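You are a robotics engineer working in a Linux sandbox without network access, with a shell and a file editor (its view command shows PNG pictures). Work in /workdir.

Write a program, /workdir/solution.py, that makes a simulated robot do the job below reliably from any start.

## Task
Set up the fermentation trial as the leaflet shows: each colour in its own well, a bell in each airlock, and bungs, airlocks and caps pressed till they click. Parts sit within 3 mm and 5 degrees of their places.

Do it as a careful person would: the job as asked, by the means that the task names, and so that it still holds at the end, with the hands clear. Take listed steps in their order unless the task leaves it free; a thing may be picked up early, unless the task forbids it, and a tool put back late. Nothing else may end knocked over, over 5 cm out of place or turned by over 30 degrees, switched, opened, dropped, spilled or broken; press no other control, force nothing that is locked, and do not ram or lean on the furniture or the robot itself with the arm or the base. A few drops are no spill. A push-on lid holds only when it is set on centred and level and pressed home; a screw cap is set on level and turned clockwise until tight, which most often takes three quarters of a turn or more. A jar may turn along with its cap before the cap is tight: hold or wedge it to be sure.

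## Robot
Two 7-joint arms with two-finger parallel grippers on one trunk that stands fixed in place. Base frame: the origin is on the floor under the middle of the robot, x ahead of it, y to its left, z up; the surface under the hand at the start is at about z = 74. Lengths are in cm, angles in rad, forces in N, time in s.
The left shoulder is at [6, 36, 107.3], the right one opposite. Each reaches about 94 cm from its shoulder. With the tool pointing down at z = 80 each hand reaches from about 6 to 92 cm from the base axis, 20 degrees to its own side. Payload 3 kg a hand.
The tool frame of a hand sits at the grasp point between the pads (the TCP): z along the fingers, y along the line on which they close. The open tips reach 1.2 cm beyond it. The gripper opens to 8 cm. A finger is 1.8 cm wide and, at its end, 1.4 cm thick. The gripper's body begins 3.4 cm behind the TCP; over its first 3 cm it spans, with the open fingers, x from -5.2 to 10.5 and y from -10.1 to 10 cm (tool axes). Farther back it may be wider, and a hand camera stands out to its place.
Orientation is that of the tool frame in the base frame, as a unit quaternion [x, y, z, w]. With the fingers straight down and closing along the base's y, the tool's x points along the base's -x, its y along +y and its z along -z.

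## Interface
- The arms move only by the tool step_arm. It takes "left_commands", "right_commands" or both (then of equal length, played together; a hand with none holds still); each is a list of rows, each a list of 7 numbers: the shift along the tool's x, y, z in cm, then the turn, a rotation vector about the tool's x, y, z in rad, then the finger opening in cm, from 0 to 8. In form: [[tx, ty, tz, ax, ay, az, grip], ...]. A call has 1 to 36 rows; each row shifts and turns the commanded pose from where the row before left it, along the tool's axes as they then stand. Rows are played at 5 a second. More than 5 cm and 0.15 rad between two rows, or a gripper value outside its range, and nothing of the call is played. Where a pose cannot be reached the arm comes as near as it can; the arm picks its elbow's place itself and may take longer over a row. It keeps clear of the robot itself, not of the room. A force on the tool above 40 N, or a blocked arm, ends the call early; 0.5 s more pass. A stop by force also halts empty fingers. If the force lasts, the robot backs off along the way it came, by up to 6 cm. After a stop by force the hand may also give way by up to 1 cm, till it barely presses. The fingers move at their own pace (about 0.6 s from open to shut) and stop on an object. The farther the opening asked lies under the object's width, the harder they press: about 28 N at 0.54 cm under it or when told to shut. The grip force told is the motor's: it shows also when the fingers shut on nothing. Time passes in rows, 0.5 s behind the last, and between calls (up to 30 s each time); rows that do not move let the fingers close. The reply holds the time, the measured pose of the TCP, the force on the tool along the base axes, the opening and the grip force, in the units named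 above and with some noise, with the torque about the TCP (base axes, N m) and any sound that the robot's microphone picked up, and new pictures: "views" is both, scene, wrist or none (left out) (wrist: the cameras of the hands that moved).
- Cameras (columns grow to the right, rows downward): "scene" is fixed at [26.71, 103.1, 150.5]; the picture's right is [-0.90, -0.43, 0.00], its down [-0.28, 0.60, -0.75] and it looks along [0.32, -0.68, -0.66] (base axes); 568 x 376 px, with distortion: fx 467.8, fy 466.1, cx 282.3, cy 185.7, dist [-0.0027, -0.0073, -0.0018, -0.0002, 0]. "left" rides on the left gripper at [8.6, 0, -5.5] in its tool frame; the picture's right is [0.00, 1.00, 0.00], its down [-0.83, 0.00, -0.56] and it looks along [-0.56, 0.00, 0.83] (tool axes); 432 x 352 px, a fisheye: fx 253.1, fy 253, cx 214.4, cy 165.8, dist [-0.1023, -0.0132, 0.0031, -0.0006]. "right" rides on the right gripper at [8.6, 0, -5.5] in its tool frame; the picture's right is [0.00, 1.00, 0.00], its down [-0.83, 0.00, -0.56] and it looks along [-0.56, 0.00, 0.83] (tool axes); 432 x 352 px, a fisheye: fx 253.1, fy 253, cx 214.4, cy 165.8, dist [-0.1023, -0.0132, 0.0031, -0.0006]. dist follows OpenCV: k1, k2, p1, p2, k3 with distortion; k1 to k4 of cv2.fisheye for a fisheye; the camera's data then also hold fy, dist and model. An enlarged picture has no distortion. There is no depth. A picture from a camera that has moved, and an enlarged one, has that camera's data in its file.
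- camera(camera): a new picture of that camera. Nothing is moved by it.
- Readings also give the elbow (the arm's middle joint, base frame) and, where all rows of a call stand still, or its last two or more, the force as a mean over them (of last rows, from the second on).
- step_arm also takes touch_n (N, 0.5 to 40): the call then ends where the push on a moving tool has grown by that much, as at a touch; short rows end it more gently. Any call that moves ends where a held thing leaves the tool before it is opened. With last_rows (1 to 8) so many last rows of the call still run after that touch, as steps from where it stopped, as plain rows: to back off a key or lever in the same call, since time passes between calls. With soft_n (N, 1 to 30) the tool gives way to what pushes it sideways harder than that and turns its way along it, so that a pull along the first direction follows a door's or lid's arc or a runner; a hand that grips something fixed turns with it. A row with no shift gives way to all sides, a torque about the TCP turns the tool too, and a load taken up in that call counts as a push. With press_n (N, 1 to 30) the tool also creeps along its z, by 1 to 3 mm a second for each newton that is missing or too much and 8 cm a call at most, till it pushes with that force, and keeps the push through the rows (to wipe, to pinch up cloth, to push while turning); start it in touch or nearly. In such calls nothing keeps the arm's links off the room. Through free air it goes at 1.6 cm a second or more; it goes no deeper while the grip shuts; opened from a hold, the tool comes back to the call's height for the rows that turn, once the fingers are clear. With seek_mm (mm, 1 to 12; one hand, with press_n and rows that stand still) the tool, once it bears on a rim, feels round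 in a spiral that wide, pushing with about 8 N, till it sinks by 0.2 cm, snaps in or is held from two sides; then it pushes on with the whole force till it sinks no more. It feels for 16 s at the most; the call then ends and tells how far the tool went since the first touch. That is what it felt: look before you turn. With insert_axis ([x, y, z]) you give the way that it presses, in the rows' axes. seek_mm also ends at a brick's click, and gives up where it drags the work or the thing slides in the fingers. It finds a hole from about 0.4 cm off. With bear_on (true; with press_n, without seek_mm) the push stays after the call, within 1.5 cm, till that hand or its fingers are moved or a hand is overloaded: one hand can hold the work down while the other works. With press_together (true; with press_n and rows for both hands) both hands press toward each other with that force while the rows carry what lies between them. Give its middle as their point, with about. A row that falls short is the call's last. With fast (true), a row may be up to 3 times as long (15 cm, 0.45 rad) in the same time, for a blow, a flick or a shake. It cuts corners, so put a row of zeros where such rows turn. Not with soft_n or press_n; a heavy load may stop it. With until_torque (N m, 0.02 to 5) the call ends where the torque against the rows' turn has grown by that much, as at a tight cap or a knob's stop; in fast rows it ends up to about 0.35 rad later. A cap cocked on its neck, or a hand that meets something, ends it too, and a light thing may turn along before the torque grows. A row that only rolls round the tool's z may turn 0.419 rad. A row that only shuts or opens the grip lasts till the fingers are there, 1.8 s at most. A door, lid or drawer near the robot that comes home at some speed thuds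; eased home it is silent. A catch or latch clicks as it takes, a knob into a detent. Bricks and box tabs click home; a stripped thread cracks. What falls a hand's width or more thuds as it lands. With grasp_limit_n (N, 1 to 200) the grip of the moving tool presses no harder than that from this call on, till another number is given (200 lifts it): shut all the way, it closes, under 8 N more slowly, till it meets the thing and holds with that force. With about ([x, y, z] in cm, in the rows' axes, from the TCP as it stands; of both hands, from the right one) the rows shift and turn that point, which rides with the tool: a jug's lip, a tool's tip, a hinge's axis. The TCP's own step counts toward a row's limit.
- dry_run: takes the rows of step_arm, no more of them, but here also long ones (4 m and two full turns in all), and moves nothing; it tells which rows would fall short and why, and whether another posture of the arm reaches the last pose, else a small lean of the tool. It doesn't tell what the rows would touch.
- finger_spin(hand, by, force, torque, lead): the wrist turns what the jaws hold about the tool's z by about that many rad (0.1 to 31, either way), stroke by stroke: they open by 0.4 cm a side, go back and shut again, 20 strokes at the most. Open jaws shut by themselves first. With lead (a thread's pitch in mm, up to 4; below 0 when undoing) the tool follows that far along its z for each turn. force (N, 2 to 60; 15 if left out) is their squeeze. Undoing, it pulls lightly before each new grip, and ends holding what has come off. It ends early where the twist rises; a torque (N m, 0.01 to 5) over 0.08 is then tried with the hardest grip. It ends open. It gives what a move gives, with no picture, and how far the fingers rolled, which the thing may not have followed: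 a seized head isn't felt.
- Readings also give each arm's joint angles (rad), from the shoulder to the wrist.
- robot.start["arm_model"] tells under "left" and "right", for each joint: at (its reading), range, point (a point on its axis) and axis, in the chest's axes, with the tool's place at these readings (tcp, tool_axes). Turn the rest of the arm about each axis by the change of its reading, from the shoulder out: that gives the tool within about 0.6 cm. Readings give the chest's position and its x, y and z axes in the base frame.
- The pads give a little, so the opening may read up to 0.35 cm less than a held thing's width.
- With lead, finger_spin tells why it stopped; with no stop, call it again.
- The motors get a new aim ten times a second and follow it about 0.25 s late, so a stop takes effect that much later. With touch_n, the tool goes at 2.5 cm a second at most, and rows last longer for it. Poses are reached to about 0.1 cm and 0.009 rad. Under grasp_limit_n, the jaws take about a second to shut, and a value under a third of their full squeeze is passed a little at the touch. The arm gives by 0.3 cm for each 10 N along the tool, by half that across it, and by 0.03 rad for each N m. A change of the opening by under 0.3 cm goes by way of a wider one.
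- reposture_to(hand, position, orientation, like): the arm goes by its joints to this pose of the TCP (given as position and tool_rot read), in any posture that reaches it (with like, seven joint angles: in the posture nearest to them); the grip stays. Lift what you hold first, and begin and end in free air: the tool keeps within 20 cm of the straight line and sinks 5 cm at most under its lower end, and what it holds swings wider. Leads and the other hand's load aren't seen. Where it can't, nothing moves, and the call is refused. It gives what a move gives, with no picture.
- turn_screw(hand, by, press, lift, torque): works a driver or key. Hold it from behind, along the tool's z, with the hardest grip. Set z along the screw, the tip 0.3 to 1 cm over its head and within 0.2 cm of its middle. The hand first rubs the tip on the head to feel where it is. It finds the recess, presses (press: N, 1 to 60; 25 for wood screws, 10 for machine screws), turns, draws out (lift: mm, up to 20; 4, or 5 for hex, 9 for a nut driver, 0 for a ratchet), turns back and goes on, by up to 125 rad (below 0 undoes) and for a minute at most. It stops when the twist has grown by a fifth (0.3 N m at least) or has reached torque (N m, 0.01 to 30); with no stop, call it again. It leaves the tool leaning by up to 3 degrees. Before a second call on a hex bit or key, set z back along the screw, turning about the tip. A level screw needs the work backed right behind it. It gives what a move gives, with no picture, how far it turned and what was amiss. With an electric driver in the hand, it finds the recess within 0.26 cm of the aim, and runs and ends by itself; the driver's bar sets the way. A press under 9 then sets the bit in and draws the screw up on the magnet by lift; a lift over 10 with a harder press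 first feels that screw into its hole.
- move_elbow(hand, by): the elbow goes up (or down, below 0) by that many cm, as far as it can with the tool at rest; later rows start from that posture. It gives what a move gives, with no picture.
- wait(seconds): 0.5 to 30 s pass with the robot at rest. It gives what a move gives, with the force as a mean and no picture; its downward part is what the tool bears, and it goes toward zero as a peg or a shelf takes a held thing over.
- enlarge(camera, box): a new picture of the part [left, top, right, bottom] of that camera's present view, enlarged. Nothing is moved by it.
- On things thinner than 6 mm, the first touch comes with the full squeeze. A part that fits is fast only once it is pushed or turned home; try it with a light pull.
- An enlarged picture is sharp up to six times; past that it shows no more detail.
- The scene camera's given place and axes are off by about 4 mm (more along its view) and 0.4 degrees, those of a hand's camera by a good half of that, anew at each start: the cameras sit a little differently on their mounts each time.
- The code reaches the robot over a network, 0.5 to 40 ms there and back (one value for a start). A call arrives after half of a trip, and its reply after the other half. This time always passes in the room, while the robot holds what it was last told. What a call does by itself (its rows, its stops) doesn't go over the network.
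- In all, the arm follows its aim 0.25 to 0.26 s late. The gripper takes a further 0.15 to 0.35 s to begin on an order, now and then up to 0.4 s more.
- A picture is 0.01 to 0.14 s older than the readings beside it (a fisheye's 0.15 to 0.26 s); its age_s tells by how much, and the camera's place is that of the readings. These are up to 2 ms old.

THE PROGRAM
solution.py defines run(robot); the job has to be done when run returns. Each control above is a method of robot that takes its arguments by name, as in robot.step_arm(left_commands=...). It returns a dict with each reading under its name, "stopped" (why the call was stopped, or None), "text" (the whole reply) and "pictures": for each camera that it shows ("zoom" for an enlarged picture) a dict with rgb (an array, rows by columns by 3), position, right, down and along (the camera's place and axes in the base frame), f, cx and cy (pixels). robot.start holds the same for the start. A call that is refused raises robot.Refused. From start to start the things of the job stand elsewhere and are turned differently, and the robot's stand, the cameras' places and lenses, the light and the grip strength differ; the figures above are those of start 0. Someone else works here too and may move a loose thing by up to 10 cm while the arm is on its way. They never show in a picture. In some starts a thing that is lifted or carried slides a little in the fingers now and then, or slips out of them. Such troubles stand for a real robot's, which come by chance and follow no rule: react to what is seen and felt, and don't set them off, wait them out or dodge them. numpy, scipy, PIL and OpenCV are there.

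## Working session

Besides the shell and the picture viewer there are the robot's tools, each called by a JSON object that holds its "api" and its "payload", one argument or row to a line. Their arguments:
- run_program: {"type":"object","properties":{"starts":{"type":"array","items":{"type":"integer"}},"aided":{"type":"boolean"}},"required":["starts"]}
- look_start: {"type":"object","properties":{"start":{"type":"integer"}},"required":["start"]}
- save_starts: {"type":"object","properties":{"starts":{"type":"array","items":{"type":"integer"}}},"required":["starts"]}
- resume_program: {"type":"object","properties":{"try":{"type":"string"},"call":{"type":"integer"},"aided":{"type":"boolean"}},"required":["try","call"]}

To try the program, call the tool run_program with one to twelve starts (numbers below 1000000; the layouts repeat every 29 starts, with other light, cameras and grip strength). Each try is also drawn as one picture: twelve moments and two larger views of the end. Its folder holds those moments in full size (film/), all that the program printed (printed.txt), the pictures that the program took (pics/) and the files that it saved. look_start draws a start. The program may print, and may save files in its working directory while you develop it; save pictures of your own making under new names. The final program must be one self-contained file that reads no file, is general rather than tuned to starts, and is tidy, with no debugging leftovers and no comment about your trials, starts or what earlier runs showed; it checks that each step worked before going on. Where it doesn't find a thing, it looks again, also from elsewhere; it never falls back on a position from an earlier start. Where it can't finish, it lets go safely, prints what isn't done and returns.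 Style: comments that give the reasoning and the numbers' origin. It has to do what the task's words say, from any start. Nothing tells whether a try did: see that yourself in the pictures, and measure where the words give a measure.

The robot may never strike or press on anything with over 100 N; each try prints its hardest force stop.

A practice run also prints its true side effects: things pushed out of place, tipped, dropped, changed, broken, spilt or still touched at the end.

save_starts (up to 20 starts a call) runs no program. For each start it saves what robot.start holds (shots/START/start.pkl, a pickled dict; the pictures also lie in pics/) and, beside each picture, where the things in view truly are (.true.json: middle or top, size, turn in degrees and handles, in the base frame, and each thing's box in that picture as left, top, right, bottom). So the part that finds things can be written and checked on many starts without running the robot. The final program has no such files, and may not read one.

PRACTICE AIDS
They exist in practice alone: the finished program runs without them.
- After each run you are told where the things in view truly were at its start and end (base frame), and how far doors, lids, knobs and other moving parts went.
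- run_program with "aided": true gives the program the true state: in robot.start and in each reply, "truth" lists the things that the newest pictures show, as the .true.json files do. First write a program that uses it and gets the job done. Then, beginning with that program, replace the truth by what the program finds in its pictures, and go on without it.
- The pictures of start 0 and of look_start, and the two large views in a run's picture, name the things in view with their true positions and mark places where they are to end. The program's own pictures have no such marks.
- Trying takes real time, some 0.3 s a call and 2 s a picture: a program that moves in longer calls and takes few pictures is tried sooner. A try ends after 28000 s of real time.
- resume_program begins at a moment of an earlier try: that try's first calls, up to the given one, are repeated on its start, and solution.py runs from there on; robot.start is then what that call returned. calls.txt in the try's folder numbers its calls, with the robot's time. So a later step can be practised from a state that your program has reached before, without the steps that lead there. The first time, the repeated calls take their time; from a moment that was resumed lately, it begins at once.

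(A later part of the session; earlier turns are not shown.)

{"api": "run_program", "payload": {
  "starts": [59,61,62,63,66,69,70,71,73,74,76,77],
  "aided": true
}}

```text
start 59: the program ran to its end; ended at 831 s after 429 calls; force stops 0; side effects: none; picture: runs/027_start59/film.png
truly, at the start (base frame, cm): bottle block middle [52.6, 7.2, 79.9], turned 17.0 degrees; neck plate middle [78.8, 1.9, 76.0], turned -88.0 degrees; red label bottle middle [68.1, 42.8, 79.9], turned -91.0 degrees; airlock bell middle [59.3, -30.6, 75.4], turned 42.0 degrees; green label bottle middle [55.3, 43.8, 79.9], turned -11.0 degrees; airlock bell middle [78.8, -41.4, 75.4], turned -16.0 degrees; blue label bottle middle [71.2, 31.1, 79.9], turned -139.0 degrees; airlock bell middle [88.4, -23.9, 75.4], turned -169.0 degrees; red bung middle [53.4, 27.2, 75.5], turned 115.0 degrees; red airlock middle [49.5, -30.2, 77.7], turned 63.0 degrees; red dust cap middle [67.0, -18.4, 74.7], turned -174.0 degrees; green bung middle [69.8, 52.7, 75.5], turned 19.0 degrees; green airlock middle [65.3, -34.3, 77.7], turned 156.0 degrees; green dust cap middle [50.2, -13.7, 74.7], turned 64.0 degrees; blue bung middle [72.2, 21.1, 75.5], turned 86.0 degrees; blue airlock middle [59.5, -10.3, 77.7], turned -179.0 degrees
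truly, at the end (base frame, cm): bottle block middle [52.6, 7.2, 79.9], turned 17.0 degrees; neck plate middle [52.6, 7.2, 84.2], turned -163.0 degrees; red label bottle middle [44.4, 4.7, 80.7], turned -70.0 degrees; airlock bell middle [52.5, 7.2, 91.0], turned 84.0 degrees; green label bottle middle [52.5, 7.2, 80.7], turned -55.0 degrees; airlock bell middle [44.4, 4.7, 91.0], turned 38.0 degrees; blue label bottle middle [60.6, 9.8, 80.7], turned -164.0 degrees; airlock bell middle [60.6, 9.8, 91.0], turned -146.0 degrees; red bung middle [44.4, 4.7, 86.6], turned 48.0 degrees; red airlock middle [44.4, 4.7, 89.6], turned 98.0 degrees; red dust cap middle [44.4, 4.7, 93.2], turned -152.0 degrees; green bung middle [52.5, 7.2, 86.6], turned -36.0 degrees; green airlock middle [52.5, 7.2, 89.6], turned -163.0 degrees; green dust cap middle [52.5, 7.2, 93.2], turned 98.0 degrees; blue bung middle [60.6, 9.8, 86.6], turned 56.0 degrees; blue airlock middle [60.6, 9.8, 89.6], turned -173.0 degrees
06 -0.    0.02] F [-0.9, -0.2, 0.3] open 5.81 heard None stop None
    grip 4.04
  [108] t816 measure_held blue cap sup 0.98/50 d [0.02 0.06 0.  ] r [-0.002 -0.005 -0.   ] at [60.7   9.71 97.99]
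  [109] t816 measure_held blue cap sup 0.98/50 d [0.02 0.06 0.  ] r [-0.002 -0.005 -0.   ] at [60.7   9.71 97.99]
  [110] t816 seat blue airlock sup 0.88/155 d [-0.06  0.13 -0.02] r [-0.    -0.001  0.   ] at [60.61  9.86 89.54]
    t820 left {'touch_n': 6} left [-0.06  0.05 -1.09] F [-1.0, 0.2, 0.5] open 4.04 heard None stop stopped in row 10 (left hand): the force on the tool changed by as much as was asked; the commanded pose now l
    t822 left {'touch_n': 11} left [ 0.01 -0.01 -2.19] F [-0.1, 0.3, 0.3] open 4.04 heard snap stop stopped in row 8 (left hand): the force on the tool changed by as much as was asked; the commanded pose now li
  [111] t826 inspect blue cap sup 1.00/63 d [0.03 0.02 0.06] r [ 0.005  0.002 -0.   ] at [60.63  9.88 93.22]
The trial is set up.



............................................................................................................................................................................................................................................................................................................................................................................................................................................................................................................................................................................................................................................................................................................................................................................................................................................................................................................................................................................................................................................................................................................................................................................................................................................................................................................................................................................................................................................................................................................................................................
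END seated 16 cpu 123

start 61: the program ran to its end; ended at 974 s after 510 calls; force stops 0; side effects: none; picture: runs/027_start61/film.png
truly, at the start (base frame, cm): bottle block middle [48.9, 12.5, 79.9], turned 180.0 degrees; neck plate middle [74.2, 8.4, 76.0], turned -87.0 degrees; red label bottle middle [77.8, 48.2, 79.9], turned 118.0 degrees; airlock bell middle [82.1, -9.3, 75.4], turned 174.0 degrees; green label bottle middle [63.3, 55.7, 79.9], turned -146.0 degrees; airlock bell middle [55.6, -8.8, 75.4], turned 104.0 degrees; blue label bottle middle [77.2, 31.6, 79.9], turned -140.0 degrees; airlock bell middle [63.3, -15.3, 75.4], turned 130.0 degrees; red bung middle [58.2, 29.9, 75.5], turned -110.0 degrees; red airlock middle [63.7, -27.1, 77.7], turned -90.0 degrees; red dust cap middle [46.5, -2.0, 74.7], turned -173.0 degrees; green bung middle [67.9, 33.7, 75.5], turned -30.0 degrees; green airlock middle [83.7, -27.3, 77.7], turned 72.0 degrees; green dust cap middle [53.1, 2.1, 74.7], turned 112.0 degrees; blue bung middle [56.8, 36.2, 75.5], turned 148.0 degrees; blue airlock middle [63.7, -8.0, 77.7], turned -10.0 degrees
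truly, at the end (base frame, cm): bottle block middle [48.9, 12.5, 79.9], turned 180.0 degrees; neck plate middle [48.9, 12.5, 84.2], turned -1.0 degrees; red label bottle middle [57.3, 12.4, 80.7], turned 82.0 degrees; airlock bell middle [57.3, 12.5, 91.0], turned -156.0 degrees; green label bottle middle [48.8, 12.6, 80.7], turned 165.0 degrees; airlock bell middle [48.8, 12.6, 91.0], turned 133.0 degrees; blue label bottle middle [40.4, 12.5, 80.7], turned 137.0 degrees; airlock bell middle [40.5, 12.4, 91.0], turned 173.0 degrees; red bung middle [57.3, 12.4, 86.6], turned -122.0 degrees; red airlock middle [57.3, 12.4, 89.6], turned -54.0 degrees; red dust cap middle [57.3, 12.4, 93.2], turned -142.0 degrees; green bung middle [48.8, 12.6, 86.6], turned -66.0 degrees; green airlock middle [48.8, 12.6, 89.6], turned 120.0 degrees; green dust cap middle [48.8, 12.6, 93.2], turned 160.0 degrees; blue bung middle [40.4, 12.5, 86.6], turned 88.0 degrees; blue airlock middle [40.4, 12.5, 89.6], turned 166.0 degrees
-0.07  0.  ] F [0.2, 0.2, -0.3] open 5.82 heard None stop None
    grip 3.91
  [114] t956 measure_held red cap sup 1.00/45 d [-0.09  0.06  0.03] r [-0.002 -0.004  0.   ] at [57.38 12.23 97.91]
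  [115] t956 measure_held red cap sup 1.00/45 d [-0.09  0.06  0.03] r [-0.002 -0.005  0.   ] at [57.38 12.24 97.91]
  [116] t956 seat red airlock sup 0.89/149 d [ 0.01  0.   -0.02] r [-0.     0.001 -0.   ] at [57.24 12.33 89.53]
    t960 right {'touch_n': 6} left [ 0.05 -0.03 -1.01] F [-0.3, 1.1, 0.0] open 3.91 heard None stop stopped in row 10 (right hand): the force on the tool changed by as much as was asked; the commanded pose now 
    t962 right {'touch_n': 11} left [ 0.   0.  -2.2] F [-0.7, 0.4, 0.2] open 3.91 heard snap stop stopped in row 9 (right hand): the force on the tool changed by as much as was asked; the commanded pose now l
  [117] t966 inspect red cap sup 1.00/63 d [-0.03  0.03 -0.  ] r [-0.003 -0.001  0.   ] at [57.2  12.35 93.15]
The trial is set up.



............................................................................................................................................................................................................................................................................................................................................................................................................................................................................................................................................................................................................................................................................................................................................................................................................................................................................................................................................................................................................................................................................................................................................................................................................................................................................................................................................................................................................................................................................................................................................................
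END seated 16 cpu 176

start 62: the program ran to its end; ended at 885 s after 434 calls; force stops 1, the hardest at 40 N; side effects: none; picture: runs/027_start62/film.png
truly, at the start (base frame, cm): bottle block middle [53.1, -4.3, 79.9], turned -7.0 degrees; neck plate middle [77.8, -1.2, 76.0], turned -86.0 degrees; red label bottle middle [61.7, 6.9, 79.9], turned 174.0 degrees; airlock bell middle [67.8, 10.4, 75.4], turned 132.0 degrees; green label bottle middle [78.4, 19.7, 79.9], turned 97.0 degrees; airlock bell middle [54.6, -21.7, 75.4], turned 104.0 degrees; blue label bottle middle [63.5, 30.8, 79.9], turned 24.0 degrees; airlock bell middle [70.2, -16.9, 75.4], turned 25.0 degrees; red bung middle [41.9, 30.2, 75.5], turned -155.0 degrees; red airlock middle [47.1, -21.9, 77.7], turned -117.0 degrees; red dust cap middle [54.1, -29.2, 74.7], turned -5.0 degrees; green bung middle [49.1, 6.7, 75.5], turned -4.0 degrees; green airlock middle [90.8, -25.4, 77.7], turned -68.0 degrees; green dust cap middle [51.3, -46.5, 74.7], turned -85.0 degrees; blue bung middle [71.0, 23.4, 75.5], turned 175.0 degrees; blue airlock middle [84.8, -32.2, 77.7], turned -90.0 degrees
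truly, at the end (base frame, cm): bottle block middle [53.1, -4.3, 79.9], turned -7.0 degrees; neck plate middle [53.1, -4.3, 84.2], turned 173.0 degrees; red label bottle middle [44.6, -3.4, 80.7], turned 115.0 degrees; airlock bell middle [61.5, -5.2, 91.0], turned 119.0 degrees; green label bottle middle [53.0, -4.3, 80.7], turned 67.0 degrees; airlock bell middle [53.0, -4.1, 91.0], turned 122.0 degrees; blue label bottle middle [61.6, -5.3, 80.7], turned 27.0 degrees; airlock bell middle [44.5, -3.5, 91.0], turned 43.0 degrees; red bung middle [44.6, -3.4, 86.6], turned 170.0 degrees; red airlock middle [44.6, -3.4, 89.6], turned -100.0 degrees; red dust cap middle [44.6, -3.4, 93.2], turned 30.0 degrees; green bung middle [53.0, -4.3, 86.6], turned 1.0 degrees; green airlock middle [53.0, -4.3, 89.6], turned -20.0 degrees; green dust cap middle [53.0, -4.3, 93.2], turned -31.0 degrees; blue bung middle [61.6, -5.3, 86.6], turned 167.0 degrees; blue airlock middle [61.6, -5.3, 89.6], turned -67.0 degrees
 changed by as much as was asked; the commanded pose now l
    grip 4.04
  [109] t870 measure_held red cap sup 0.92/53 d [ 0.04 -0.01  0.03] r [ 0.001 -0.002  0.   ] at [47.37 -4.66 97.96]
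  [110] t870 measure_held red cap sup 0.92/53 d [ 0.03 -0.01  0.03] r [ 0.001 -0.003  0.   ] at [47.37 -4.66 97.96]
  [111] t870 seat red airlock sup 0.91/151 d [-0.    0.   -0.02] r [-0.001 -0.001 -0.   ] at [44.67 -3.43 89.51]
    t874 right {'touch_n': 6} left [ 0.01 -0.01 -1.01] F [-0.4, -0.1, -0.2] open 4.04 heard None stop stopped in row 10 (right hand): the force on the tool changed by as much as was asked; the commanded pose now 
    t876 right {'touch_n': 11} left [-0.01 -0.03 -2.21] F [0.1, 1.2, 0.8] open 4.04 heard snap stop stopped in row 8 (right hand): the force on the tool changed by as much as was asked; the commanded pose now l
  [112] t880 inspect red cap sup 1.00/63 d [-0.01  0.04  0.06] r [ 0.007  0.008 -0.   ] at [44.66 -3.4  93.2 ]
The trial is set up.



............................................................................................................................................................................................................................................................................................................................................................................................................................................................................................................................................................................................................................................................................................................................................................................................................................................................................................................................................................................................................................................................................................................................................................................................................................................................................................................................................................................................................................................................................................................................................................
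END seated 16 cpu 177

start 63: the program ran to its end; ended at 807 s after 432 calls; force stops 0; side effects: none; picture: runs/027_start63/film.png
truly, at the start (base frame, cm): bottle block middle [67.8, 21.2, 79.9], turned -93.0 degrees; neck plate middle [78.2, 19.2, 76.0], turned -87.0 degrees; red label bottle middle [64.1, 64.2, 79.9], turned 96.0 degrees; airlock bell middle [86.0, -6.8, 75.4], turned -148.0 degrees; green label bottle middle [76.9, 60.2, 79.9], turned -18.0 degrees; airlock bell middle [64.0, -18.3, 75.4], turned 172.0 degrees; blue label bottle middle [60.4, 48.5, 79.9], turned 73.0 degrees; airlock bell middle [80.5, -29.4, 75.4], turned -178.0 degrees; red bung middle [64.4, 56.6, 75.5], turned 14.0 degrees; red airlock middle [61.7, -10.2, 77.7], turned 148.0 degrees; red dust cap middle [55.1, -16.4, 74.7], turned -100.0 degrees; green bung middle [70.0, 47.2, 75.5], turned 1.0 degrees; green airlock middle [45.7, -20.9, 77.7], turned 129.0 degrees; green dust cap middle [58.8, -3.3, 74.7], turned 7.0 degrees; blue bung middle [50.1, 28.3, 75.5], turned 34.0 degrees; blue airlock middle [60.9, -28.4, 77.7], turned 152.0 degrees
truly, at the end (base frame, cm): bottle block middle [67.8, 21.2, 79.9], turned -93.0 degrees; neck plate middle [67.9, 21.3, 84.2], turned -93.0 degrees; red label bottle middle [68.3, 29.8, 80.7], turned 63.0 degrees; airlock bell middle [68.1, 29.8, 91.0], turned -108.0 degrees; green label bottle middle [67.8, 21.3, 80.7], turned -57.0 degrees; airlock bell middle [67.9, 21.2, 91.0], turned -125.0 degrees; blue label bottle middle [67.5, 12.8, 80.7], turned 77.0 degrees; airlock bell middle [67.5, 12.9, 91.0], turned -73.0 degrees; red bung middle [68.3, 29.8, 86.6], turned -13.0 degrees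; red airlock middle [68.3, 29.8, 89.6], turned 163.0 degrees; red dust cap middle [68.3, 29.8, 93.2], turned -61.0 degrees; green bung middle [67.8, 21.3, 86.6], turned -25.0 degrees; green airlock middle [67.8, 21.3, 89.6], turned 180.0 degrees; green dust cap middle [67.8, 21.3, 93.2], turned 40.0 degrees; blue bung middle [67.5, 12.8, 86.6], turned 31.0 degrees; blue airlock middle [67.5, 12.8, 89.6], turned -18.0 degrees
  0.15 -0.04] F [0.2, 0.4, 1.5] open 5.77 heard None stop None
    grip 3.92
  [108] t793 measure_held red cap sup 0.94/49 d [-0.07  0.11 -0.01] r [ 0.001 -0.003 -0.   ] at [68.26 29.88 98.12]
  [109] t793 measure_held red cap sup 0.94/49 d [-0.07  0.11 -0.  ] r [ 0.001 -0.003 -0.   ] at [68.26 29.88 98.12]
  [110] t793 seat red airlock sup 0.88/155 d [-0.23  0.05 -0.02] r [ 0.002 -0.001 -0.   ] at [68.09 29.76 89.53]
    t796 left {'touch_n': 6} left [-0.04 -0.08 -1.06] F [0.0, 0.4, 1.2] open 3.92 heard None stop stopped in row 10 (left hand): the force on the tool changed by as much as was asked; the commanded pose now l
    t799 left {'touch_n': 11} left [-0.01  0.05 -2.19] F [0.8, -0.5, 0.1] open 3.92 heard snap stop stopped in row 9 (left hand): the force on the tool changed by as much as was asked; the commanded pose now li
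  [111] t803 inspect red cap sup 1.00/63 d [ 0.08 -0.03  0.06] r [-0.005 -0.    -0.   ] at [68.17 29.74 93.22]
The trial is set up.



............................................................................................................................................................................................................................................................................................................................................................................................................................................................................................................................................................................................................................................................................................................................................................................................................................................................................................................................................................................................................................................................................................................................................................................................................................................................................................................................................................................................................................................................................................................................................................
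END seated 16 cpu 120

start 66: the program ran to its end; ended at 882 s after 465 calls; force stops 0; side effects: none; picture: runs/027_start66/film.png
truly, at the start (base frame, cm): bottle block middle [56.9, -0.1, 79.9], turned 44.0 degrees; neck plate middle [76.8, -2.9, 76.0], turned -90.0 degrees; red label bottle middle [68.0, 28.6, 79.9], turned 157.0 degrees; airlock bell middle [66.8, -35.8, 75.4], turned -160.0 degrees; green label bottle middle [69.7, 43.2, 79.9], turned 103.0 degrees; airlock bell middle [48.9, -22.1, 75.4], turned 67.0 degrees; blue label bottle middle [85.5, 37.5, 79.9], turned -134.0 degrees; airlock bell middle [69.3, -23.6, 75.4], turned -108.0 degrees; red bung middle [75.7, 19.9, 75.5], turned 97.0 degrees; red airlock middle [58.8, -35.1, 77.7], turned 12.0 degrees; red dust cap middle [51.8, -44.2, 74.7], turned -42.0 degrees; green bung middle [55.7, 26.7, 75.5], turned 179.0 degrees; green airlock middle [93.7, -31.5, 77.7], turned -30.0 degrees; green dust cap middle [63.5, -21.9, 74.7], turned -15.0 degrees; blue bung middle [75.6, 26.3, 75.5], turned 121.0 degrees; blue airlock middle [45.5, -28.1, 77.7], turned -166.0 degrees
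truly, at the end (base frame, cm): bottle block middle [56.9, -0.1, 79.9], turned 44.0 degrees; neck plate middle [56.8, -0.1, 84.2], turned -136.0 degrees; red label bottle middle [50.8, -6.1, 80.7], turned 117.0 degrees; airlock bell middle [56.9, 0.0, 91.0], turned -117.0 degrees; green label bottle middle [56.9, -0.1, 80.7], turned 52.0 degrees; airlock bell middle [62.9, 5.9, 91.0], turned 105.0 degrees; blue label bottle middle [63.0, 6.0, 80.7], turned -126.0 degrees; airlock bell middle [50.8, -6.1, 91.0], turned -75.0 degrees; red bung middle [50.8, -6.1, 86.6], turned 63.0 degrees; red airlock middle [50.8, -6.1, 89.6], turned 44.0 degrees; red dust cap middle [50.8, -6.1, 93.2], turned 2.0 degrees; green bung middle [56.9, -0.1, 86.6], turned 117.0 degrees; green airlock middle [56.9, -0.1, 89.6], turned -76.0 degrees; green dust cap middle [56.9, -0.1, 93.2], turned -1.0 degrees; blue bung middle [63.0, 6.0, 86.6], turned 93.0 degrees; blue airlock middle [63.0, 6.0, 89.6], turned -128.0 degrees
.06 -0.05] F [-0.2, 0.4, -0.9] open 5.82 heard None stop None
    grip 3.9
  [109] t867 measure_held blue cap sup 0.91/45 d [-0.09  0.08 -0.01] r [-0.002  0.001 -0.   ] at [63.05  5.74 97.98]
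  [110] t867 measure_held blue cap sup 0.91/46 d [-0.09  0.08 -0.01] r [-0.002  0.001 -0.   ] at [63.05  5.74 97.98]
  [111] t867 seat blue airlock sup 0.89/141 d [-0.07  0.17 -0.04] r [ 0.001 -0.001  0.   ] at [62.92  6.05 89.52]
    t870 right {'touch_n': 6} left [-0.05 -0.02 -1.08] F [0.0, 0.0, 1.1] open 3.9 heard None stop stopped in row 10 (right hand): the force on the tool changed by as much as was asked; the commanded pose now 
    t873 right {'touch_n': 11} left [-0.02 -0.04 -2.18] F [-0.2, -0.1, 0.4] open 3.9 heard snap stop stopped in row 8 (right hand): the force on the tool changed by as much as was asked; the commanded pose now l
  [112] t877 inspect blue cap sup 1.00/63 d [0.04 0.01 0.03] r [-0.001  0.004  0.   ] at [62.97  6.06 93.17]
The trial is set up.



............................................................................................................................................................................................................................................................................................................................................................................................................................................................................................................................................................................................................................................................................................................................................................................................................................................................................................................................................................................................................................................................................................................................................................................................................................................................................................................................................................................................................................................................................................................................................................
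END seated 16 cpu 147

start 69: the program ran to its end; ended at 819 s after 437 calls; force stops 0; side effects: none; picture: runs/027_start69/film.png
truly, at the start (base frame, cm): bottle block middle [66.8, 18.6, 79.9], turned -90.0 degrees; neck plate middle [77.7, 19.6, 76.0], turned -89.0 degrees; red label bottle middle [47.2, 60.7, 79.9], turned 122.0 degrees; airlock bell middle [55.7, -5.8, 75.4], turned 108.0 degrees; green label bottle middle [61.8, 58.1, 79.9], turned -75.0 degrees; airlock bell middle [61.0, -7.1, 75.4], turned 171.0 degrees; blue label bottle middle [51.5, 22.5, 79.9], turned 139.0 degrees; airlock bell middle [45.2, 11.7, 75.4], turned 64.0 degrees; red bung middle [58.5, 41.6, 75.5], turned 3.0 degrees; red airlock middle [68.7, -2.2, 77.7], turned -158.0 degrees; red dust cap middle [48.0, -21.1, 74.7], turned 74.0 degrees; green bung middle [76.3, 39.5, 75.5], turned 25.0 degrees; green airlock middle [62.7, -13.9, 77.7], turned 10.0 degrees; green dust cap middle [56.4, -0.1, 74.7], turned 10.0 degrees; blue bung middle [49.7, 38.1, 75.5], turned -109.0 degrees; blue airlock middle [89.6, -17.8, 77.7], turned 2.0 degrees
truly, at the end (base frame, cm): bottle block middle [66.8, 18.6, 79.9], turned -90.0 degrees; neck plate middle [66.7, 18.5, 84.2], turned -90.0 degrees; red label bottle middle [66.6, 27.1, 80.7], turned 80.0 degrees; airlock bell middle [66.7, 27.1, 91.0], turned 149.0 degrees; green label bottle middle [66.7, 18.6, 80.7], turned -116.0 degrees; airlock bell middle [66.8, 10.0, 91.0], turned -164.0 degrees; blue label bottle middle [66.7, 10.0, 80.7], turned 152.0 degrees; airlock bell middle [66.6, 18.7, 91.0], turned 88.0 degrees; red bung middle [66.6, 27.1, 86.6], turned -9.0 degrees; red airlock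 middle [66.6, 27.1, 89.6], turned -133.0 degrees; red dust cap middle [66.6, 27.1, 93.2], turned 122.0 degrees; green bung middle [66.7, 18.6, 86.6], turned 8.0 degrees; green airlock middle [66.7, 18.6, 89.6], turned 40.0 degrees; green dust cap middle [66.7, 18.6, 93.2], turned 35.0 degrees; blue bung middle [66.7, 10.0, 86.6], turned -133.0 degrees; blue airlock middle [66.7, 10.0, 89.6], turned 26.0 degrees
eft [-0.01 -0.03 -0.12] F [0.3, -0.9, 0.1] open 5.78 heard None stop None
    grip 3.96
  [109] t805 measure_held red cap sup 0.96/48 d [ 0.07 -0.08 -0.02] r [ 0.002 -0.006  0.   ] at [66.79 27.13 97.8 ]
  [110] t805 measure_held red cap sup 0.96/48 d [ 0.07 -0.08 -0.02] r [ 0.002 -0.007  0.   ] at [66.79 27.13 97.8 ]
  [111] t805 seat red airlock sup 0.90/152 d [ 0.02 -0.   -0.02] r [-0. -0.  0.] at [66.65 27.11 89.52]
    t808 left {'touch_n': 6} left [ 0.1   0.11 -1.09] F [0.6, -0.3, 1.9] open 3.96 heard None stop stopped in row 9 (left hand): the force on the tool changed by as much as was asked; the commanded pose now li
    t811 left {'touch_n': 11} left [-0.04 -0.09 -2.15] F [0.2, -0.2, 0.5] open 3.96 heard snap stop stopped in row 10 (left hand): the force on the tool changed by as much as was asked; the commanded pose now l
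  [112] t815 inspect red cap sup 1.00/63 d [-0.12 -0.12  0.02] r [0.001 0.    0.   ] at [66.53 26.98 93.16]
The trial is set up.



............................................................................................................................................................................................................................................................................................................................................................................................................................................................................................................................................................................................................................................................................................................................................................................................................................................................................................................................................................................................................................................................................................................................................................................................................................................................................................................................................................................................................................................................................................................................................................
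END seated 16 cpu 136

start 70: the program ran to its end; ended at 762 s after 406 calls; force stops 0; side effects: none; picture: runs/027_start70/film.png
truly, at the start (base frame, cm): bottle block middle [61.3, 13.6, 79.9], turned -90.0 degrees; neck plate middle [78.5, 15.0, 76.0], turned -90.0 degrees; red label bottle middle [73.0, 47.6, 79.9], turned 103.0 degrees; airlock bell middle [84.5, -22.7, 75.4], turned 129.0 degrees; green label bottle middle [66.1, 64.9, 79.9], turned -29.0 degrees; airlock bell middle [51.2, 15.2, 75.4], turned 28.0 degrees; blue label bottle middle [70.9, 20.0, 79.9], turned -86.0 degrees; airlock bell middle [71.2, 3.0, 75.4], turned -12.0 degrees; red bung middle [56.0, 39.7, 75.5], turned -131.0 degrees; red airlock middle [87.2, -9.1, 77.7], turned -132.0 degrees; red dust cap middle [44.0, -13.9, 74.7], turned -85.0 degrees; green bung middle [73.9, 54.8, 75.5], turned 171.0 degrees; green airlock middle [78.2, -35.3, 77.7], turned 9.0 degrees; green dust cap middle [64.4, -27.2, 74.7], turned 101.0 degrees; blue bung middle [68.5, 34.6, 75.5], turned 70.0 degrees; blue airlock middle [67.8, -19.2, 77.7], turned 79.0 degrees
truly, at the end (base frame, cm): bottle block middle [61.3, 13.6, 79.9], turned -90.0 degrees; neck plate middle [61.3, 13.5, 84.2], turned -90.0 degrees; red label bottle middle [61.3, 22.1, 80.7], turned 79.0 degrees; airlock bell middle [61.3, 13.6, 91.0], turned 159.0 degrees; green label bottle middle [61.3, 13.5, 80.7], turned -83.0 degrees; airlock bell middle [61.5, 4.9, 91.0], turned 22.0 degrees; blue label bottle middle [61.4, 5.0, 80.7], turned -98.0 degrees; airlock bell middle [61.2, 22.1, 91.0], turned 16.0 degrees; red bung middle [61.3, 22.1, 86.6], turned -150.0 degrees; red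 airlock middle [61.3, 22.1, 89.6], turned -150.0 degrees; red dust cap middle [61.3, 22.1, 93.2], turned -62.0 degrees; green bung middle [61.3, 13.5, 86.6], turned 142.0 degrees; green airlock middle [61.3, 13.5, 89.6], turned 57.0 degrees; green dust cap middle [61.3, 13.5, 93.2], turned 125.0 degrees; blue bung middle [61.4, 5.0, 86.6], turned 40.0 degrees; blue airlock middle [61.4, 5.0, 89.6], turned 109.0 degrees
.11  0.03] F [-0.6, -0.9, -0.3] open 5.83 heard None stop None
    grip 3.97
  [103] t748 measure_held red cap sup 0.96/49 d [-0.03  0.21 -0.06] r [ 0.004  0.001 -0.   ] at [61.67 22.   97.92]
  [104] t748 measure_held red cap sup 0.96/49 d [-0.02  0.21 -0.07] r [ 0.004  0.001 -0.   ] at [61.67 22.   97.92]
  [105] t748 seat red airlock sup 0.89/155 d [ 0.03  0.16 -0.02] r [-0.001 -0.001  0.   ] at [61.54 22.18 89.51]
    t752 left {'touch_n': 6} left [-0.11  0.03 -1.13] F [-0.1, 0.5, 0.9] open 3.97 heard None stop stopped in row 10 (left hand): the force on the tool changed by as much as was asked; the commanded pose now l
    t754 left {'touch_n': 11} left [ 0.01  0.02 -2.18] F [-0.1, -0.5, -0.1] open 3.97 heard snap stop stopped in row 7 (left hand): the force on the tool changed by as much as was asked; the commanded pose now li
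  [106] t758 inspect red cap sup 1.00/63 d [-0.01 -0.04  0.06] r [0.005 0.004 0.   ] at [61.52 22.13 93.2 ]
The trial is set up.



............................................................................................................................................................................................................................................................................................................................................................................................................................................................................................................................................................................................................................................................................................................................................................................................................................................................................................................................................................................................................................................................................................................................................................................................................................................................................................................................................................................................................................................................................................................................................................
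END seated 16 cpu 148

start 71: the program ran to its end; ended at 822 s after 431 calls; force stops 0; side effects: none; picture: runs/027_start71/film.png
truly, at the start (base frame, cm): bottle block middle [49.7, 2.6, 79.9], turned -8.0 degrees; neck plate middle [78.5, 0.0, 76.0], turned -90.0 degrees; red label bottle middle [77.7, 23.8, 79.9], turned 113.0 degrees; airlock bell middle [57.3, -8.1, 75.4], turned 139.0 degrees; green label bottle middle [89.6, 37.7, 79.9], turned 176.0 degrees; airlock bell middle [53.8, -37.6, 75.4], turned 84.0 degrees; blue label bottle middle [80.0, 41.9, 79.9], turned 55.0 degrees; airlock bell middle [44.1, -21.9, 75.4], turned 134.0 degrees; red bung middle [51.4, 27.3, 75.5], turned -133.0 degrees; red airlock middle [61.1, -16.5, 77.7], turned 132.0 degrees; red dust cap middle [64.6, -25.4, 74.7], turned -21.0 degrees; green bung middle [63.0, 28.9, 75.5], turned -179.0 degrees; green airlock middle [68.8, -18.9, 77.7], turned -179.0 degrees; green dust cap middle [45.3, -11.4, 74.7], turned 179.0 degrees; blue bung middle [67.4, 40.7, 75.5], turned 20.0 degrees; blue airlock middle [54.7, -45.2, 77.7], turned -116.0 degrees
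truly, at the end (base frame, cm): bottle block middle [49.7, 2.6, 79.9], turned -8.0 degrees; neck plate middle [49.7, 2.6, 84.2], turned 172.0 degrees; red label bottle middle [41.2, 3.8, 80.7], turned 81.0 degrees; airlock bell middle [41.2, 3.9, 91.0], turned 160.0 degrees; green label bottle middle [49.7, 2.6, 80.7], turned -180.0 degrees; airlock bell middle [58.0, 1.4, 91.0], turned 123.0 degrees; blue label bottle middle [58.0, 1.3, 80.7], turned -37.0 degrees; airlock bell middle [49.7, 2.5, 91.0], turned 162.0 degrees; red bung middle [41.2, 3.8, 86.6], turned -142.0 degrees; red airlock middle [41.2, 3.8, 89.6], turned 159.0 degrees; red dust cap middle [41.2, 3.8, 93.2], turned 18.0 degrees; green bung middle [49.7, 2.6, 86.6], turned 160.0 degrees; green airlock middle [49.7, 2.6, 89.6], turned -158.0 degrees; green dust cap middle [49.7, 2.6, 93.2], turned 147.0 degrees; blue bung middle [58.0, 1.3, 86.6], turned -24.0 degrees; blue airlock middle [58.0, 1.3, 89.6], turned -70.0 degrees
 -0.03] F [-0.2, -0.1, -0.6] open 5.82 heard None stop None
    grip 4.01
  [108] t806 measure_held red cap sup 0.92/48 d [-0.03 -0.   -0.  ] r [ 0.    -0.003  0.   ] at [41.17  3.76 97.9 ]
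  [109] t806 measure_held red cap sup 0.91/47 d [-0.03 -0.   -0.  ] r [ 0.    -0.002  0.   ] at [41.17  3.76 97.9 ]
  [110] t806 seat red airlock sup 0.90/155 d [ 0.02  0.04 -0.05] r [-0.    -0.001 -0.   ] at [41.29  3.82 89.5 ]
    t809 right {'touch_n': 6} left [-0.02 -0.04 -1.07] F [-0.1, -0.5, 0.5] open 4.01 heard None stop stopped in row 9 (right hand): the force on the tool changed by as much as was asked; the commanded pose now l
    t811 right {'touch_n': 11} left [-0.08 -0.02 -2.16] F [0.1, 0.9, 1.0] open 4.01 heard snap stop stopped in row 8 (right hand): the force on the tool changed by as much as was asked; the commanded pose now l
  [111] t816 inspect red cap sup 1.00/63 d [-0.04  0.02  0.05] r [-0.004  0.007 -0.   ] at [41.25  3.84 93.17]
The trial is set up.



............................................................................................................................................................................................................................................................................................................................................................................................................................................................................................................................................................................................................................................................................................................................................................................................................................................................................................................................................................................................................................................................................................................................................................................................................................................................................................................................................................................................................................................................................................................................................................
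END seated 16 cpu 145

start 73: the program ran to its end; ended at 951 s after 496 calls; force stops 0; side effects: none; picture: runs/027_start73/film.png
truly, at the start (base frame, cm): bottle block middle [56.3, 9.1, 79.9], turned -1.0 degrees; neck plate middle [81.3, 9.3, 76.0], turned -86.0 degrees; red label bottle middle [67.7, 21.8, 79.9], turned -122.0 degrees; airlock bell middle [67.1, -16.7, 75.4], turned -4.0 degrees; green label bottle middle [79.2, 39.1, 79.9], turned 78.0 degrees; airlock bell middle [70.9, -4.0, 75.4], turned -15.0 degrees; blue label bottle middle [50.8, 38.6, 79.9], turned 31.0 degrees; airlock bell middle [71.5, -9.1, 75.4], turned 93.0 degrees; red bung middle [46.4, 22.9, 75.5], turned -105.0 degrees; red airlock middle [88.0, -16.1, 77.7], turned -118.0 degrees; red dust cap middle [62.8, -23.9, 74.7], turned 24.0 degrees; green bung middle [59.3, 55.7, 75.5], turned -83.0 degrees; green airlock middle [90.0, -24.2, 77.7], turned -65.0 degrees; green dust cap middle [41.9, -30.8, 74.7], turned -19.0 degrees; blue bung middle [72.8, 29.5, 75.5], turned 49.0 degrees; blue airlock middle [54.4, -3.4, 77.7], turned 8.0 degrees
truly, at the end (base frame, cm): bottle block middle [56.3, 9.1, 79.9], turned -1.0 degrees; neck plate middle [56.4, 9.1, 84.2], turned 179.0 degrees; red label bottle middle [47.7, 9.2, 80.7], turned -99.0 degrees; airlock bell middle [64.8, 9.0, 91.0], turned 14.0 degrees; green label bottle middle [56.4, 9.1, 80.7], turned 47.0 degrees; airlock bell middle [47.8, 9.3, 91.0], turned 2.0 degrees; blue label bottle middle [64.8, 8.9, 80.7], turned 7.0 degrees; airlock bell middle [56.3, 9.0, 91.0], turned 117.0 degrees; red bung middle [47.7, 9.2, 86.6], turned -81.0 degrees; red airlock middle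 [47.7, 9.2, 89.6], turned -119.0 degrees; red dust cap middle [47.7, 9.2, 93.2], turned 52.0 degrees; green bung middle [56.4, 9.1, 86.6], turned -138.0 degrees; green airlock middle [56.4, 9.1, 89.6], turned 0.0 degrees; green dust cap middle [56.4, 9.1, 93.2], turned 28.0 degrees; blue bung middle [64.8, 8.9, 86.6], turned 68.0 degrees; blue airlock middle [64.8, 8.9, 89.6], turned 38.0 degrees
2 -0.1 ] F [0.7, -0.8, 0.1] open 5.8 heard None stop None
    grip 3.97
  [116] t936 measure_held blue cap sup 0.95/56 d [ 0.11 -0.12 -0.02] r [-0.001  0.001 -0.   ] at [64.75  8.77 98.  ]
  [117] t936 measure_held blue cap sup 0.94/52 d [ 0.09 -0.13  0.  ] r [-0.003 -0.008 -0.   ] at [64.77  8.74 97.98]
  [118] t936 seat blue airlock sup 0.89/150 d [-0.13 -0.12 -0.02] r [-0.    -0.001 -0.   ] at [64.78  8.78 89.53]
    t940 left {'touch_n': 6} left [-0.12  0.16 -1.12] F [-0.8, 0.5, 0.9] open 3.97 heard None stop stopped in row 10 (left hand): the force on the tool changed by as much as was asked; the commanded pose now l
    t942 left {'touch_n': 11} left [ 0.03 -0.04 -2.15] F [-1.7, 1.2, 0.8] open 3.97 heard snap stop stopped in row 9 (left hand): the force on the tool changed by as much as was asked; the commanded pose now li
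  [119] t946 inspect blue cap sup 1.00/63 d [-0.01  0.03  0.06] r [ 0.002 -0.003 -0.   ] at [64.77  8.81 93.22]
The trial is set up.



............................................................................................................................................................................................................................................................................................................................................................................................................................................................................................................................................................................................................................................................................................................................................................................................................................................................................................................................................................................................................................................................................................................................................................................................................................................................................................................................................................................................................................................................................................................................................................
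END seated 16 cpu 147

start 74: the program ran to its end; ended at 923 s after 477 calls; force stops 0; side effects: none; picture: runs/027_start74/film.png
truly, at the start (base frame, cm): bottle block middle [71.2, 10.8, 79.9], turned -94.0 degrees; neck plate middle [82.4, 5.8, 76.0], turned -87.0 degrees; red label bottle middle [69.8, 46.9, 79.9], turned 77.0 degrees; airlock bell middle [74.3, -37.0, 75.4], turned -168.0 degrees; green label bottle middle [67.0, 36.5, 79.9], turned 151.0 degrees; airlock bell middle [49.3, 2.7, 75.4], turned -130.0 degrees; blue label bottle middle [56.5, 13.6, 79.9], turned -93.0 degrees; airlock bell middle [54.6, -17.9, 75.4], turned -23.0 degrees; red bung middle [71.1, 60.6, 75.5], turned -79.0 degrees; red airlock middle [57.4, -7.4, 77.7], turned -173.0 degrees; red dust cap middle [65.3, -39.8, 74.7], turned 6.0 degrees; green bung middle [76.1, 34.1, 75.5], turned -82.0 degrees; green airlock middle [66.6, -26.9, 77.7], turned 61.0 degrees; green dust cap middle [67.4, -18.7, 74.7], turned -18.0 degrees; blue bung middle [84.8, 37.8, 75.5], turned 172.0 degrees; blue airlock middle [61.5, 2.4, 77.7], turned 101.0 degrees
truly, at the end (base frame, cm): bottle block middle [71.2, 10.8, 79.9], turned -94.0 degrees; neck plate middle [71.3, 10.8, 84.2], turned -94.0 degrees; red label bottle middle [71.9, 19.2, 80.7], turned 48.0 degrees; airlock bell middle [71.8, 19.1, 91.0], turned 123.0 degrees; green label bottle middle [71.3, 10.8, 80.7], turned 129.0 degrees; airlock bell middle [70.6, 2.3, 91.0], turned -127.0 degrees; blue label bottle middle [70.6, 2.3, 80.7], turned -79.0 degrees; airlock bell middle [71.4, 10.7, 91.0], turned 4.0 degrees; red bung middle [71.9, 19.2, 86.6], turned -113.0 degrees; red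 airlock middle [71.9, 19.2, 89.6], turned -141.0 degrees; red dust cap middle [71.9, 19.2, 93.2], turned -172.0 degrees; green bung middle [71.3, 10.8, 86.6], turned -97.0 degrees; green airlock middle [71.3, 10.8, 89.6], turned -147.0 degrees; green dust cap middle [71.3, 10.8, 93.2], turned 63.0 degrees; blue bung middle [70.6, 2.3, 86.6], turned -167.0 degrees; blue airlock middle [70.6, 2.3, 89.6], turned 152.0 degrees
[-0.16 -0.03  0.1 ] F [-1.0, 0.1, -0.1] open 5.86 heard None stop None
    grip 3.93
  [113] t905 measure_held red cap sup 0.98/49 d [0.11 0.06 0.12] r [-0.003 -0.009 -0.002] at [72.38 14.29 98.04]
  [114] t905 measure_held red cap sup 0.98/53 d [0.15 0.08 0.16] r [ 0.001 -0.06   0.   ] at [72.4  14.29 98.01]
  [115] t905 seat red airlock sup 0.87/151 d [ 0.03  0.01 -0.03] r [0.002 0.001 0.   ] at [72.06 19.19 89.57]
    t910 right {'touch_n': 6} left [-0.01 -0.02 -0.99] F [0.1, -0.8, 1.5] open 3.96 heard None stop stopped in row 11 (right hand): the force on the tool changed by as much as was asked; the commanded pose now 
    t912 right {'touch_n': 11} left [ 0.05  0.05 -2.19] F [-0.4, -0.5, 0.6] open 3.96 heard snap stop stopped in row 11 (right hand): the force on the tool changed by as much as was asked; the commanded pose now 
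  [116] t916 inspect red cap sup 0.87/63 d [-0.06 -0.01 -0.  ] r [0.005 0.006 0.   ] at [72.   19.19 93.19]
The trial is set up.



............................................................................................................................................................................................................................................................................................................................................................................................................................................................................................................................................................................................................................................................................................................................................................................................................................................................................................................................................................................................................................................................................................................................................................................................................................................................................................................................................................................................................................................................................................................................................................
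END seated 16 cpu 147

start 76: the program ran to its end; ended at 1263 s after 637 calls; force stops 1, the hardest at 40 N; side effects: none; picture: runs/027_start76/film.png
truly, at the start (base frame, cm): bottle block middle [64.2, 9.3, 79.9], turned -90.0 degrees; neck plate middle [77.2, 10.5, 76.0], turned -84.0 degrees; red label bottle middle [45.6, 11.8, 79.9], turned -61.0 degrees; airlock bell middle [90.6, -33.9, 75.4], turned 101.0 degrees; green label bottle middle [66.7, 52.1, 79.9], turned 76.0 degrees; airlock bell middle [68.4, -15.7, 75.4], turned -121.0 degrees; blue label bottle middle [70.9, 37.6, 79.9], turned 62.0 degrees; airlock bell middle [52.6, -4.0, 75.4], turned 121.0 degrees; red bung middle [50.0, 24.9, 75.5], turned 86.0 degrees; red airlock middle [56.6, -10.6, 77.7], turned 94.0 degrees; red dust cap middle [45.7, 2.5, 74.7], turned -7.0 degrees; green bung middle [51.7, 35.3, 75.5], turned -47.0 degrees; green airlock middle [41.8, -21.0, 77.7], turned 70.0 degrees; green dust cap middle [90.4, -12.3, 74.7], turned 75.0 degrees; blue bung middle [58.8, 48.9, 75.5], turned 108.0 degrees; blue airlock middle [58.4, -34.1, 77.7], turned -78.0 degrees
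truly, at the end (base frame, cm): bottle block middle [64.1, 9.3, 79.9], turned -90.0 degrees; neck plate middle [64.1, 9.2, 84.2], turned -90.0 degrees; red label bottle middle [64.1, 17.8, 80.7], turned -74.0 degrees; airlock bell middle [64.0, 17.6, 91.0], turned 137.0 degrees; green label bottle middle [64.1, 9.2, 80.7], turned 27.0 degrees; airlock bell middle [64.3, 0.7, 91.0], turned -103.0 degrees; blue label bottle middle [64.1, 0.7, 80.7], turned 13.0 degrees; airlock bell middle [64.2, 9.2, 91.0], turned 121.0 degrees; red bung middle [64.1, 17.8, 86.6], turned 80.0 degrees; red airlock middle [64.1, 17.8, 89.6], turned 132.0 degrees; red dust cap middle [64.1, 17.8, 93.2], turned 0.0 degrees; green bung middle [64.1, 9.2, 86.6], turned -64.0 degrees; green airlock middle [64.1, 9.2, 89.6], turned 115.0 degrees; green dust cap middle [64.1, 9.2, 93.2], turned 51.0 degrees; blue bung middle [64.1, 0.7, 86.6], turned 66.0 degrees; blue airlock middle [64.1, 0.7, 89.6], turned -41.0 degrees
0, -0.4, -0.2] open 5.79 heard None stop None
    grip 3.98
  [136] t1244 measure_held green cap sup 1.00/53 d [ 0.03 -0.03  0.07] r [-0.001 -0.026 -0.001] at [61.51 13.29 97.93]
  [137] t1244 measure_held green cap sup 1.00/53 d [ 0.04 -0.03  0.08] r [-0.002 -0.037 -0.001] at [61.51 13.29 97.93]
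  [138] t1244 seat green airlock sup 0.79/149 d [-0.    0.02 -0.01] r [-0.001 -0.002 -0.   ] at [64.26  9.28 89.53]
    t1249 right {'touch_n': 6} left [ 0.05 -0.04 -1.08] F [0.7, 0.3, 3.3] open 3.98 heard None stop stopped in row 10 (right hand): the force on the tool changed by as much as was asked; the commanded pose now 
    t1251 right {'touch_n': 11} left [ 0.05  0.05 -2.16] F [-0.3, 0.3, -0.3] open 3.98 heard snap stop stopped in row 9 (right hand): the force on the tool changed by as much as was asked; the commanded pose now l
  [139] t1256 inspect green cap sup 1.00/63 d [-0.05 -0.06  0.11] r [ 0.006  0.003 -0.   ] at [64.23  9.21 93.26]
The trial is set up.



............................................................................................................................................................................................................................................................................................................................................................................................................................................................................................................................................................................................................................................................................................................................................................................................................................................................................................................................................................................................................................................................................................................................................................................................................................................................................................................................................................................................................................................................................................................................................................
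END seated 16 cpu 221

start 77: the program ran to its end; ended at 885 s after 442 calls; force stops 0; side effects: none; picture: runs/027_start77/film.png
truly, at the start (base frame, cm): bottle block middle [73.0, 6.8, 79.9], turned -86.0 degrees; neck plate middle [85.2, 12.5, 76.0], turned -90.0 degrees; red label bottle middle [58.5, 41.4, 79.9], turned -75.0 degrees; airlock bell middle [61.4, 7.7, 75.4], turned -40.0 degrees; green label bottle middle [53.1, 50.5, 79.9], turned 6.0 degrees; airlock bell middle [68.0, -20.2, 75.4], turned 147.0 degrees; blue label bottle middle [81.4, 46.1, 79.9], turned -62.0 degrees; airlock bell middle [68.5, -24.9, 75.4], turned -177.0 degrees; red bung middle [80.9, 32.0, 75.5], turned 155.0 degrees; red airlock middle [55.2, -28.3, 77.7], turned -58.0 degrees; red dust cap middle [76.3, -36.2, 74.7], turned 17.0 degrees; green bung middle [70.7, 28.8, 75.5], turned -6.0 degrees; green airlock middle [59.9, -13.0, 77.7], turned -83.0 degrees; green dust cap middle [52.3, -7.8, 74.7], turned 141.0 degrees; blue bung middle [56.3, 18.1, 75.5], turned -60.0 degrees; blue airlock middle [54.7, 11.7, 77.7], turned -157.0 degrees
truly, at the end (base frame, cm): bottle block middle [73.0, 6.8, 79.9], turned -86.0 degrees; neck plate middle [73.0, 6.9, 84.2], turned 94.0 degrees; red label bottle middle [72.4, 15.4, 80.7], turned -131.0 degrees; airlock bell middle [73.2, 6.8, 91.0], turned -42.0 degrees; green label bottle middle [73.0, 6.8, 80.7], turned -28.0 degrees; airlock bell middle [73.6, -1.7, 91.0], turned -178.0 degrees; blue label bottle middle [73.7, -1.7, 80.7], turned -154.0 degrees; airlock bell middle [72.3, 15.4, 91.0], turned -95.0 degrees; red bung middle [72.4, 15.4, 86.6], turned 135.0 degrees; red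 airlock middle [72.4, 15.4, 89.6], turned 49.0 degrees; red dust cap middle [72.4, 15.4, 93.2], turned -21.0 degrees; green bung middle [73.0, 6.8, 86.6], turned -29.0 degrees; green airlock middle [73.0, 6.8, 89.6], turned -66.0 degrees; green dust cap middle [73.0, 6.8, 93.2], turned 169.0 degrees; blue bung middle [73.7, -1.7, 86.6], turned -68.0 degrees; blue airlock middle [73.7, -1.7, 89.6], turned 177.0 degrees
4.5} left [-0.19  0.16 -0.05] F [0.1, 0.1, 0.9] open 5.78 heard None stop None
    grip 4.0
  [109] t867 measure_held red cap sup 0.96/54 d [-0.05  0.01  0.03] r [-0.001  0.001 -0.   ] at [70.12 13.41 97.96]
  [110] t867 measure_held red cap sup 0.96/54 d [-0.05  0.01  0.02] r [-0.001  0.007 -0.001] at [70.12 13.41 97.97]
  [111] t867 seat red airlock sup 0.84/141 d [-0.   -0.02 -0.01] r [-0. -0.  0.] at [72.42 15.38 89.56]
    t871 right {'touch_n': 6} left [ 0.01 -0.05 -1.  ] F [0.3, 0.0, 0.4] open 4.0 heard None stop stopped in row 11 (right hand): the force on the tool changed by as much as was asked; the commanded pose now 
    t874 right {'touch_n': 11} left [-0.03  0.05 -2.22] F [-0.6, 0.3, 0.5] open 4.0 heard snap stop stopped in row 10 (right hand): the force on the tool changed by as much as was asked; the commanded pose now 
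  [112] t878 inspect red cap sup 0.98/63 d [0.   0.02 0.01] r [0.007 0.003 0.   ] at [72.42 15.4  93.2 ]
The trial is set up.



............................................................................................................................................................................................................................................................................................................................................................................................................................................................................................................................................................................................................................................................................................................................................................................................................................................................................................................................................................................................................................................................................................................................................................................................................................................................................................................................................................................................................................................................................................................................................................
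END seated 16 cpu 141
```

```bash
cd /workdir/dev; for s in 59 61 62 63 66 69 70 71 73 74 76 77; do echo "== $s"; grep -E 'Trouble|PRESS|press_n|pop|thud|SHORT|slipped|force on the tool (was|exceeded|rose)|40 N' ../runs/027_start$s/printed.txt | tr -s ' ' | cut -c1-210; done; grep -c . ../runs/027_start62/calls.txt
```

```text
== 59
 t323 left {'press_n': 8, 'seek_mm': 4} left [-0.02 0.05 2.02] F [-0.5, 1.1, 8.8] open 3.02 heard None stop None
== 61
 t315 left {'press_n': 8, 'seek_mm': 4} left [ 0.21 -0.07 1.83] F [0.0, 1.5, 0.1] open 5.47 heard None stop stopped in row 3 (left hand): it sank and bears again, or is held from two sides; the commanded pose i
Trouble t319 Changed the plate is not seen in its seat
PRESS t481 press_from_above ('bung', 0) {'snap': 1}
Trouble t603 Trouble the right arm stopped short
The blue airlock has slipped out of the fingers.
== 62
 SHORT left aim [ 54.5 -7.1 100.8] pred Posture(strain=array([0.0000135]), roll=array([-0.33345455]), wrist=array([[ 48.20963131, -1.25260822, 120.8439279 ]]), elbow=array([[ 20.42728704, 23.33299654, 133.72112
 t339 left {'press_n': 8, 'seek_mm': 4} left [ 0.1 -0.18 1.89] F [-0.7, -2.7, 6.1] open 3.03 heard None stop None
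 t551 right {} left [ 0.01 -0.04 -0.1 ] F [0.1, 0.5, -0.6] open 4.65 heard pop stop None
PRESS t554 press_from_beside ('bung', 0) {'snap': 4, 'pop': 1}
 t795 right {'touch_n': 4.5} left [-0.16 0. 0.05] F [-0.3, 0.4, 0.5] open 5.73 heard None stop stopped in row 2 (right hand): the force on the tool passed its limit at 40 N (the readings are from after the
== 63
PRESS t394 press_from_above ('bung', 1) {}
 t544 right {'press_n': 8, 'seek_mm': 4} left [-0.03 -0.01 1.98] F [0.7, 1.1, 0.3] open 3.24 heard snap stop stopped in row 3 (right hand): it sank and bears again, or is held from two sides; the commanded pose
== 66
Trouble t337 Changed something unknown lies near [61. 22.]
 t553 right {'touch_n': 9} left [-0.02 -0.02 -1.97] F [0.7, -0.5, 0.9] open 3.25 heard snap, pop stop stopped in row 7 (right hand): the force on the tool changed by as much as was asked; the commanded pose now
PRESS t557 press_from_beside ('bung', 0) {'snap': 4, 'pop': 1}
== 69
 t757 left {'press_n': 8, 'seek_mm': 4} left [ 0.12 -0.14 0.53] F [1.3, -0.6, 8.0] open 4.04 heard None stop None
 t760 left {} left [ 0.09 -0.11 0.01] F [-0.2, -0.6, 0.4] open 5.53 heard pop stop None
PRESS t763 press_from_beside ('bung', 0) {'snap': 8, 'pop': 1}
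== 70
 t304 left {'press_n': 8, 'seek_mm': 4} left [ 0.09 -0.05 1.74] F [-0.7, 0.6, -0.3] open 5.48 heard None stop stopped in row 3 (left hand): it sank and bears again, or is held from two sides; the commanded pose
== 71
== 73
Trouble t191 Trouble seen from close by, the plate needs another grasp
 t325 left {'press_n': 8, 'seek_mm': 4} left [-0.04 0.01 2.01] F [-1.0, 1.9, 5.4] open 3.08 heard None stop None
PRESS t469 press_from_above ('bung', 0) {'snap': 1}
 t498 left {} left [-1.15 -3.24 0.96] F [-0.1, -0.1, -0.3] open 0.0 heard thud stop stopped in row 10 (left hand): the held thing left the tool; the commanded pose is now the measured one
Trouble t498 Trouble the left arm stopped short
The blue bung has slipped out of the fingers.
 t720 right {'press_n': 8, 'seek_mm': 4} left [ 0.07 -0.04 2.03] F [0.4, 0.8, 1.1] open 3.16 heard snap stop stopped in row 3 (right hand): it sank and bears again, or is held from two sides; the commanded pose
== 74
 t369 left {'press_n': 8, 'seek_mm': 4} left [-0.03 -0.06 1.64] F [-0.2, -0.1, 0.1] open 5.47 heard None stop stopped in row 3 (left hand): it sank and bears again, or is held from two sides; the commanded pose
Trouble t373 Changed the plate is not seen in its seat
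 t678 left {'press_n': 8, 'seek_mm': 4} left [-0.1 -0.06 2. ] F [-0.6, 0.0, 0.3] open 3.21 heard snap stop stopped in row 3 (left hand): it sank and bears again, or is held from two sides; the commanded pose is
== 76
Trouble t246 Changed the green bottle did not come up with the hand
The green bottle has slipped out of the fingers.
Trouble t391 Changed the blue bottle did not come up with the hand
The blue bottle has slipped out of the fingers.
Trouble t554 Trouble the right arm stopped short
The plate has slipped out of the fingers.
 t655 left {} left [-0.18 -0.08 -0.23] F [1.4, 1.5, 8.6] open 5.43 heard None stop stopped in row 1 (left hand): the force on the tool passed its limit at 40 N (the readings are from after the 
Trouble t656 Changed the plate did not come up with the hand
The plate has slipped out of the fingers.
 t772 left {'press_n': 8, 'seek_mm': 4} left [ 0.05 -0.03 1.81] F [-0.4, -0.8, 1.2] open 5.44 heard None stop stopped in row 3 (left hand): it sank and bears again, or is held from two sides; the commanded pose
 t1159 left {'press_n': 8, 'seek_mm': 4} left [0.17 0.36 0.54] F [1.2, 0.0, 2.8] open 3.94 heard None stop stopped in row 3 (left hand): it sank and bears again, or is held from two sides; the commanded pose is
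 t1208 left {'press_n': 8, 'seek_mm': 4} left [-0.05 -0.04 0.65] F [0.7, 0.5, 7.6] open 3.99 heard None stop None
== 77
 t280 left {'press_n': 8, 'seek_mm': 4} left [-0.16 -0.07 1.86] F [-3.7, -0.4, 7.8] open 3.11 heard None stop None
 t388 left {'press_n': 8, 'seek_mm': 4} left [ 0.18 -0.07 1.65] F [3.3, -0.5, 0.4] open 5.47 heard None stop stopped in row 3 (left hand): it sank and bears again, or is held from two sides; the commanded pose 
 t524 left {'touch_n': 9} left [-0.01 -0.03 -2.01] F [0.0, -1.0, 0.5] open 3.22 heard snap, pop stop stopped in row 9 (left hand): the force on the tool changed by as much as was asked; the commanded pose now l
PRESS t528 press_from_beside ('bung', 1) {'snap': 4, 'pop': 1}
434
```

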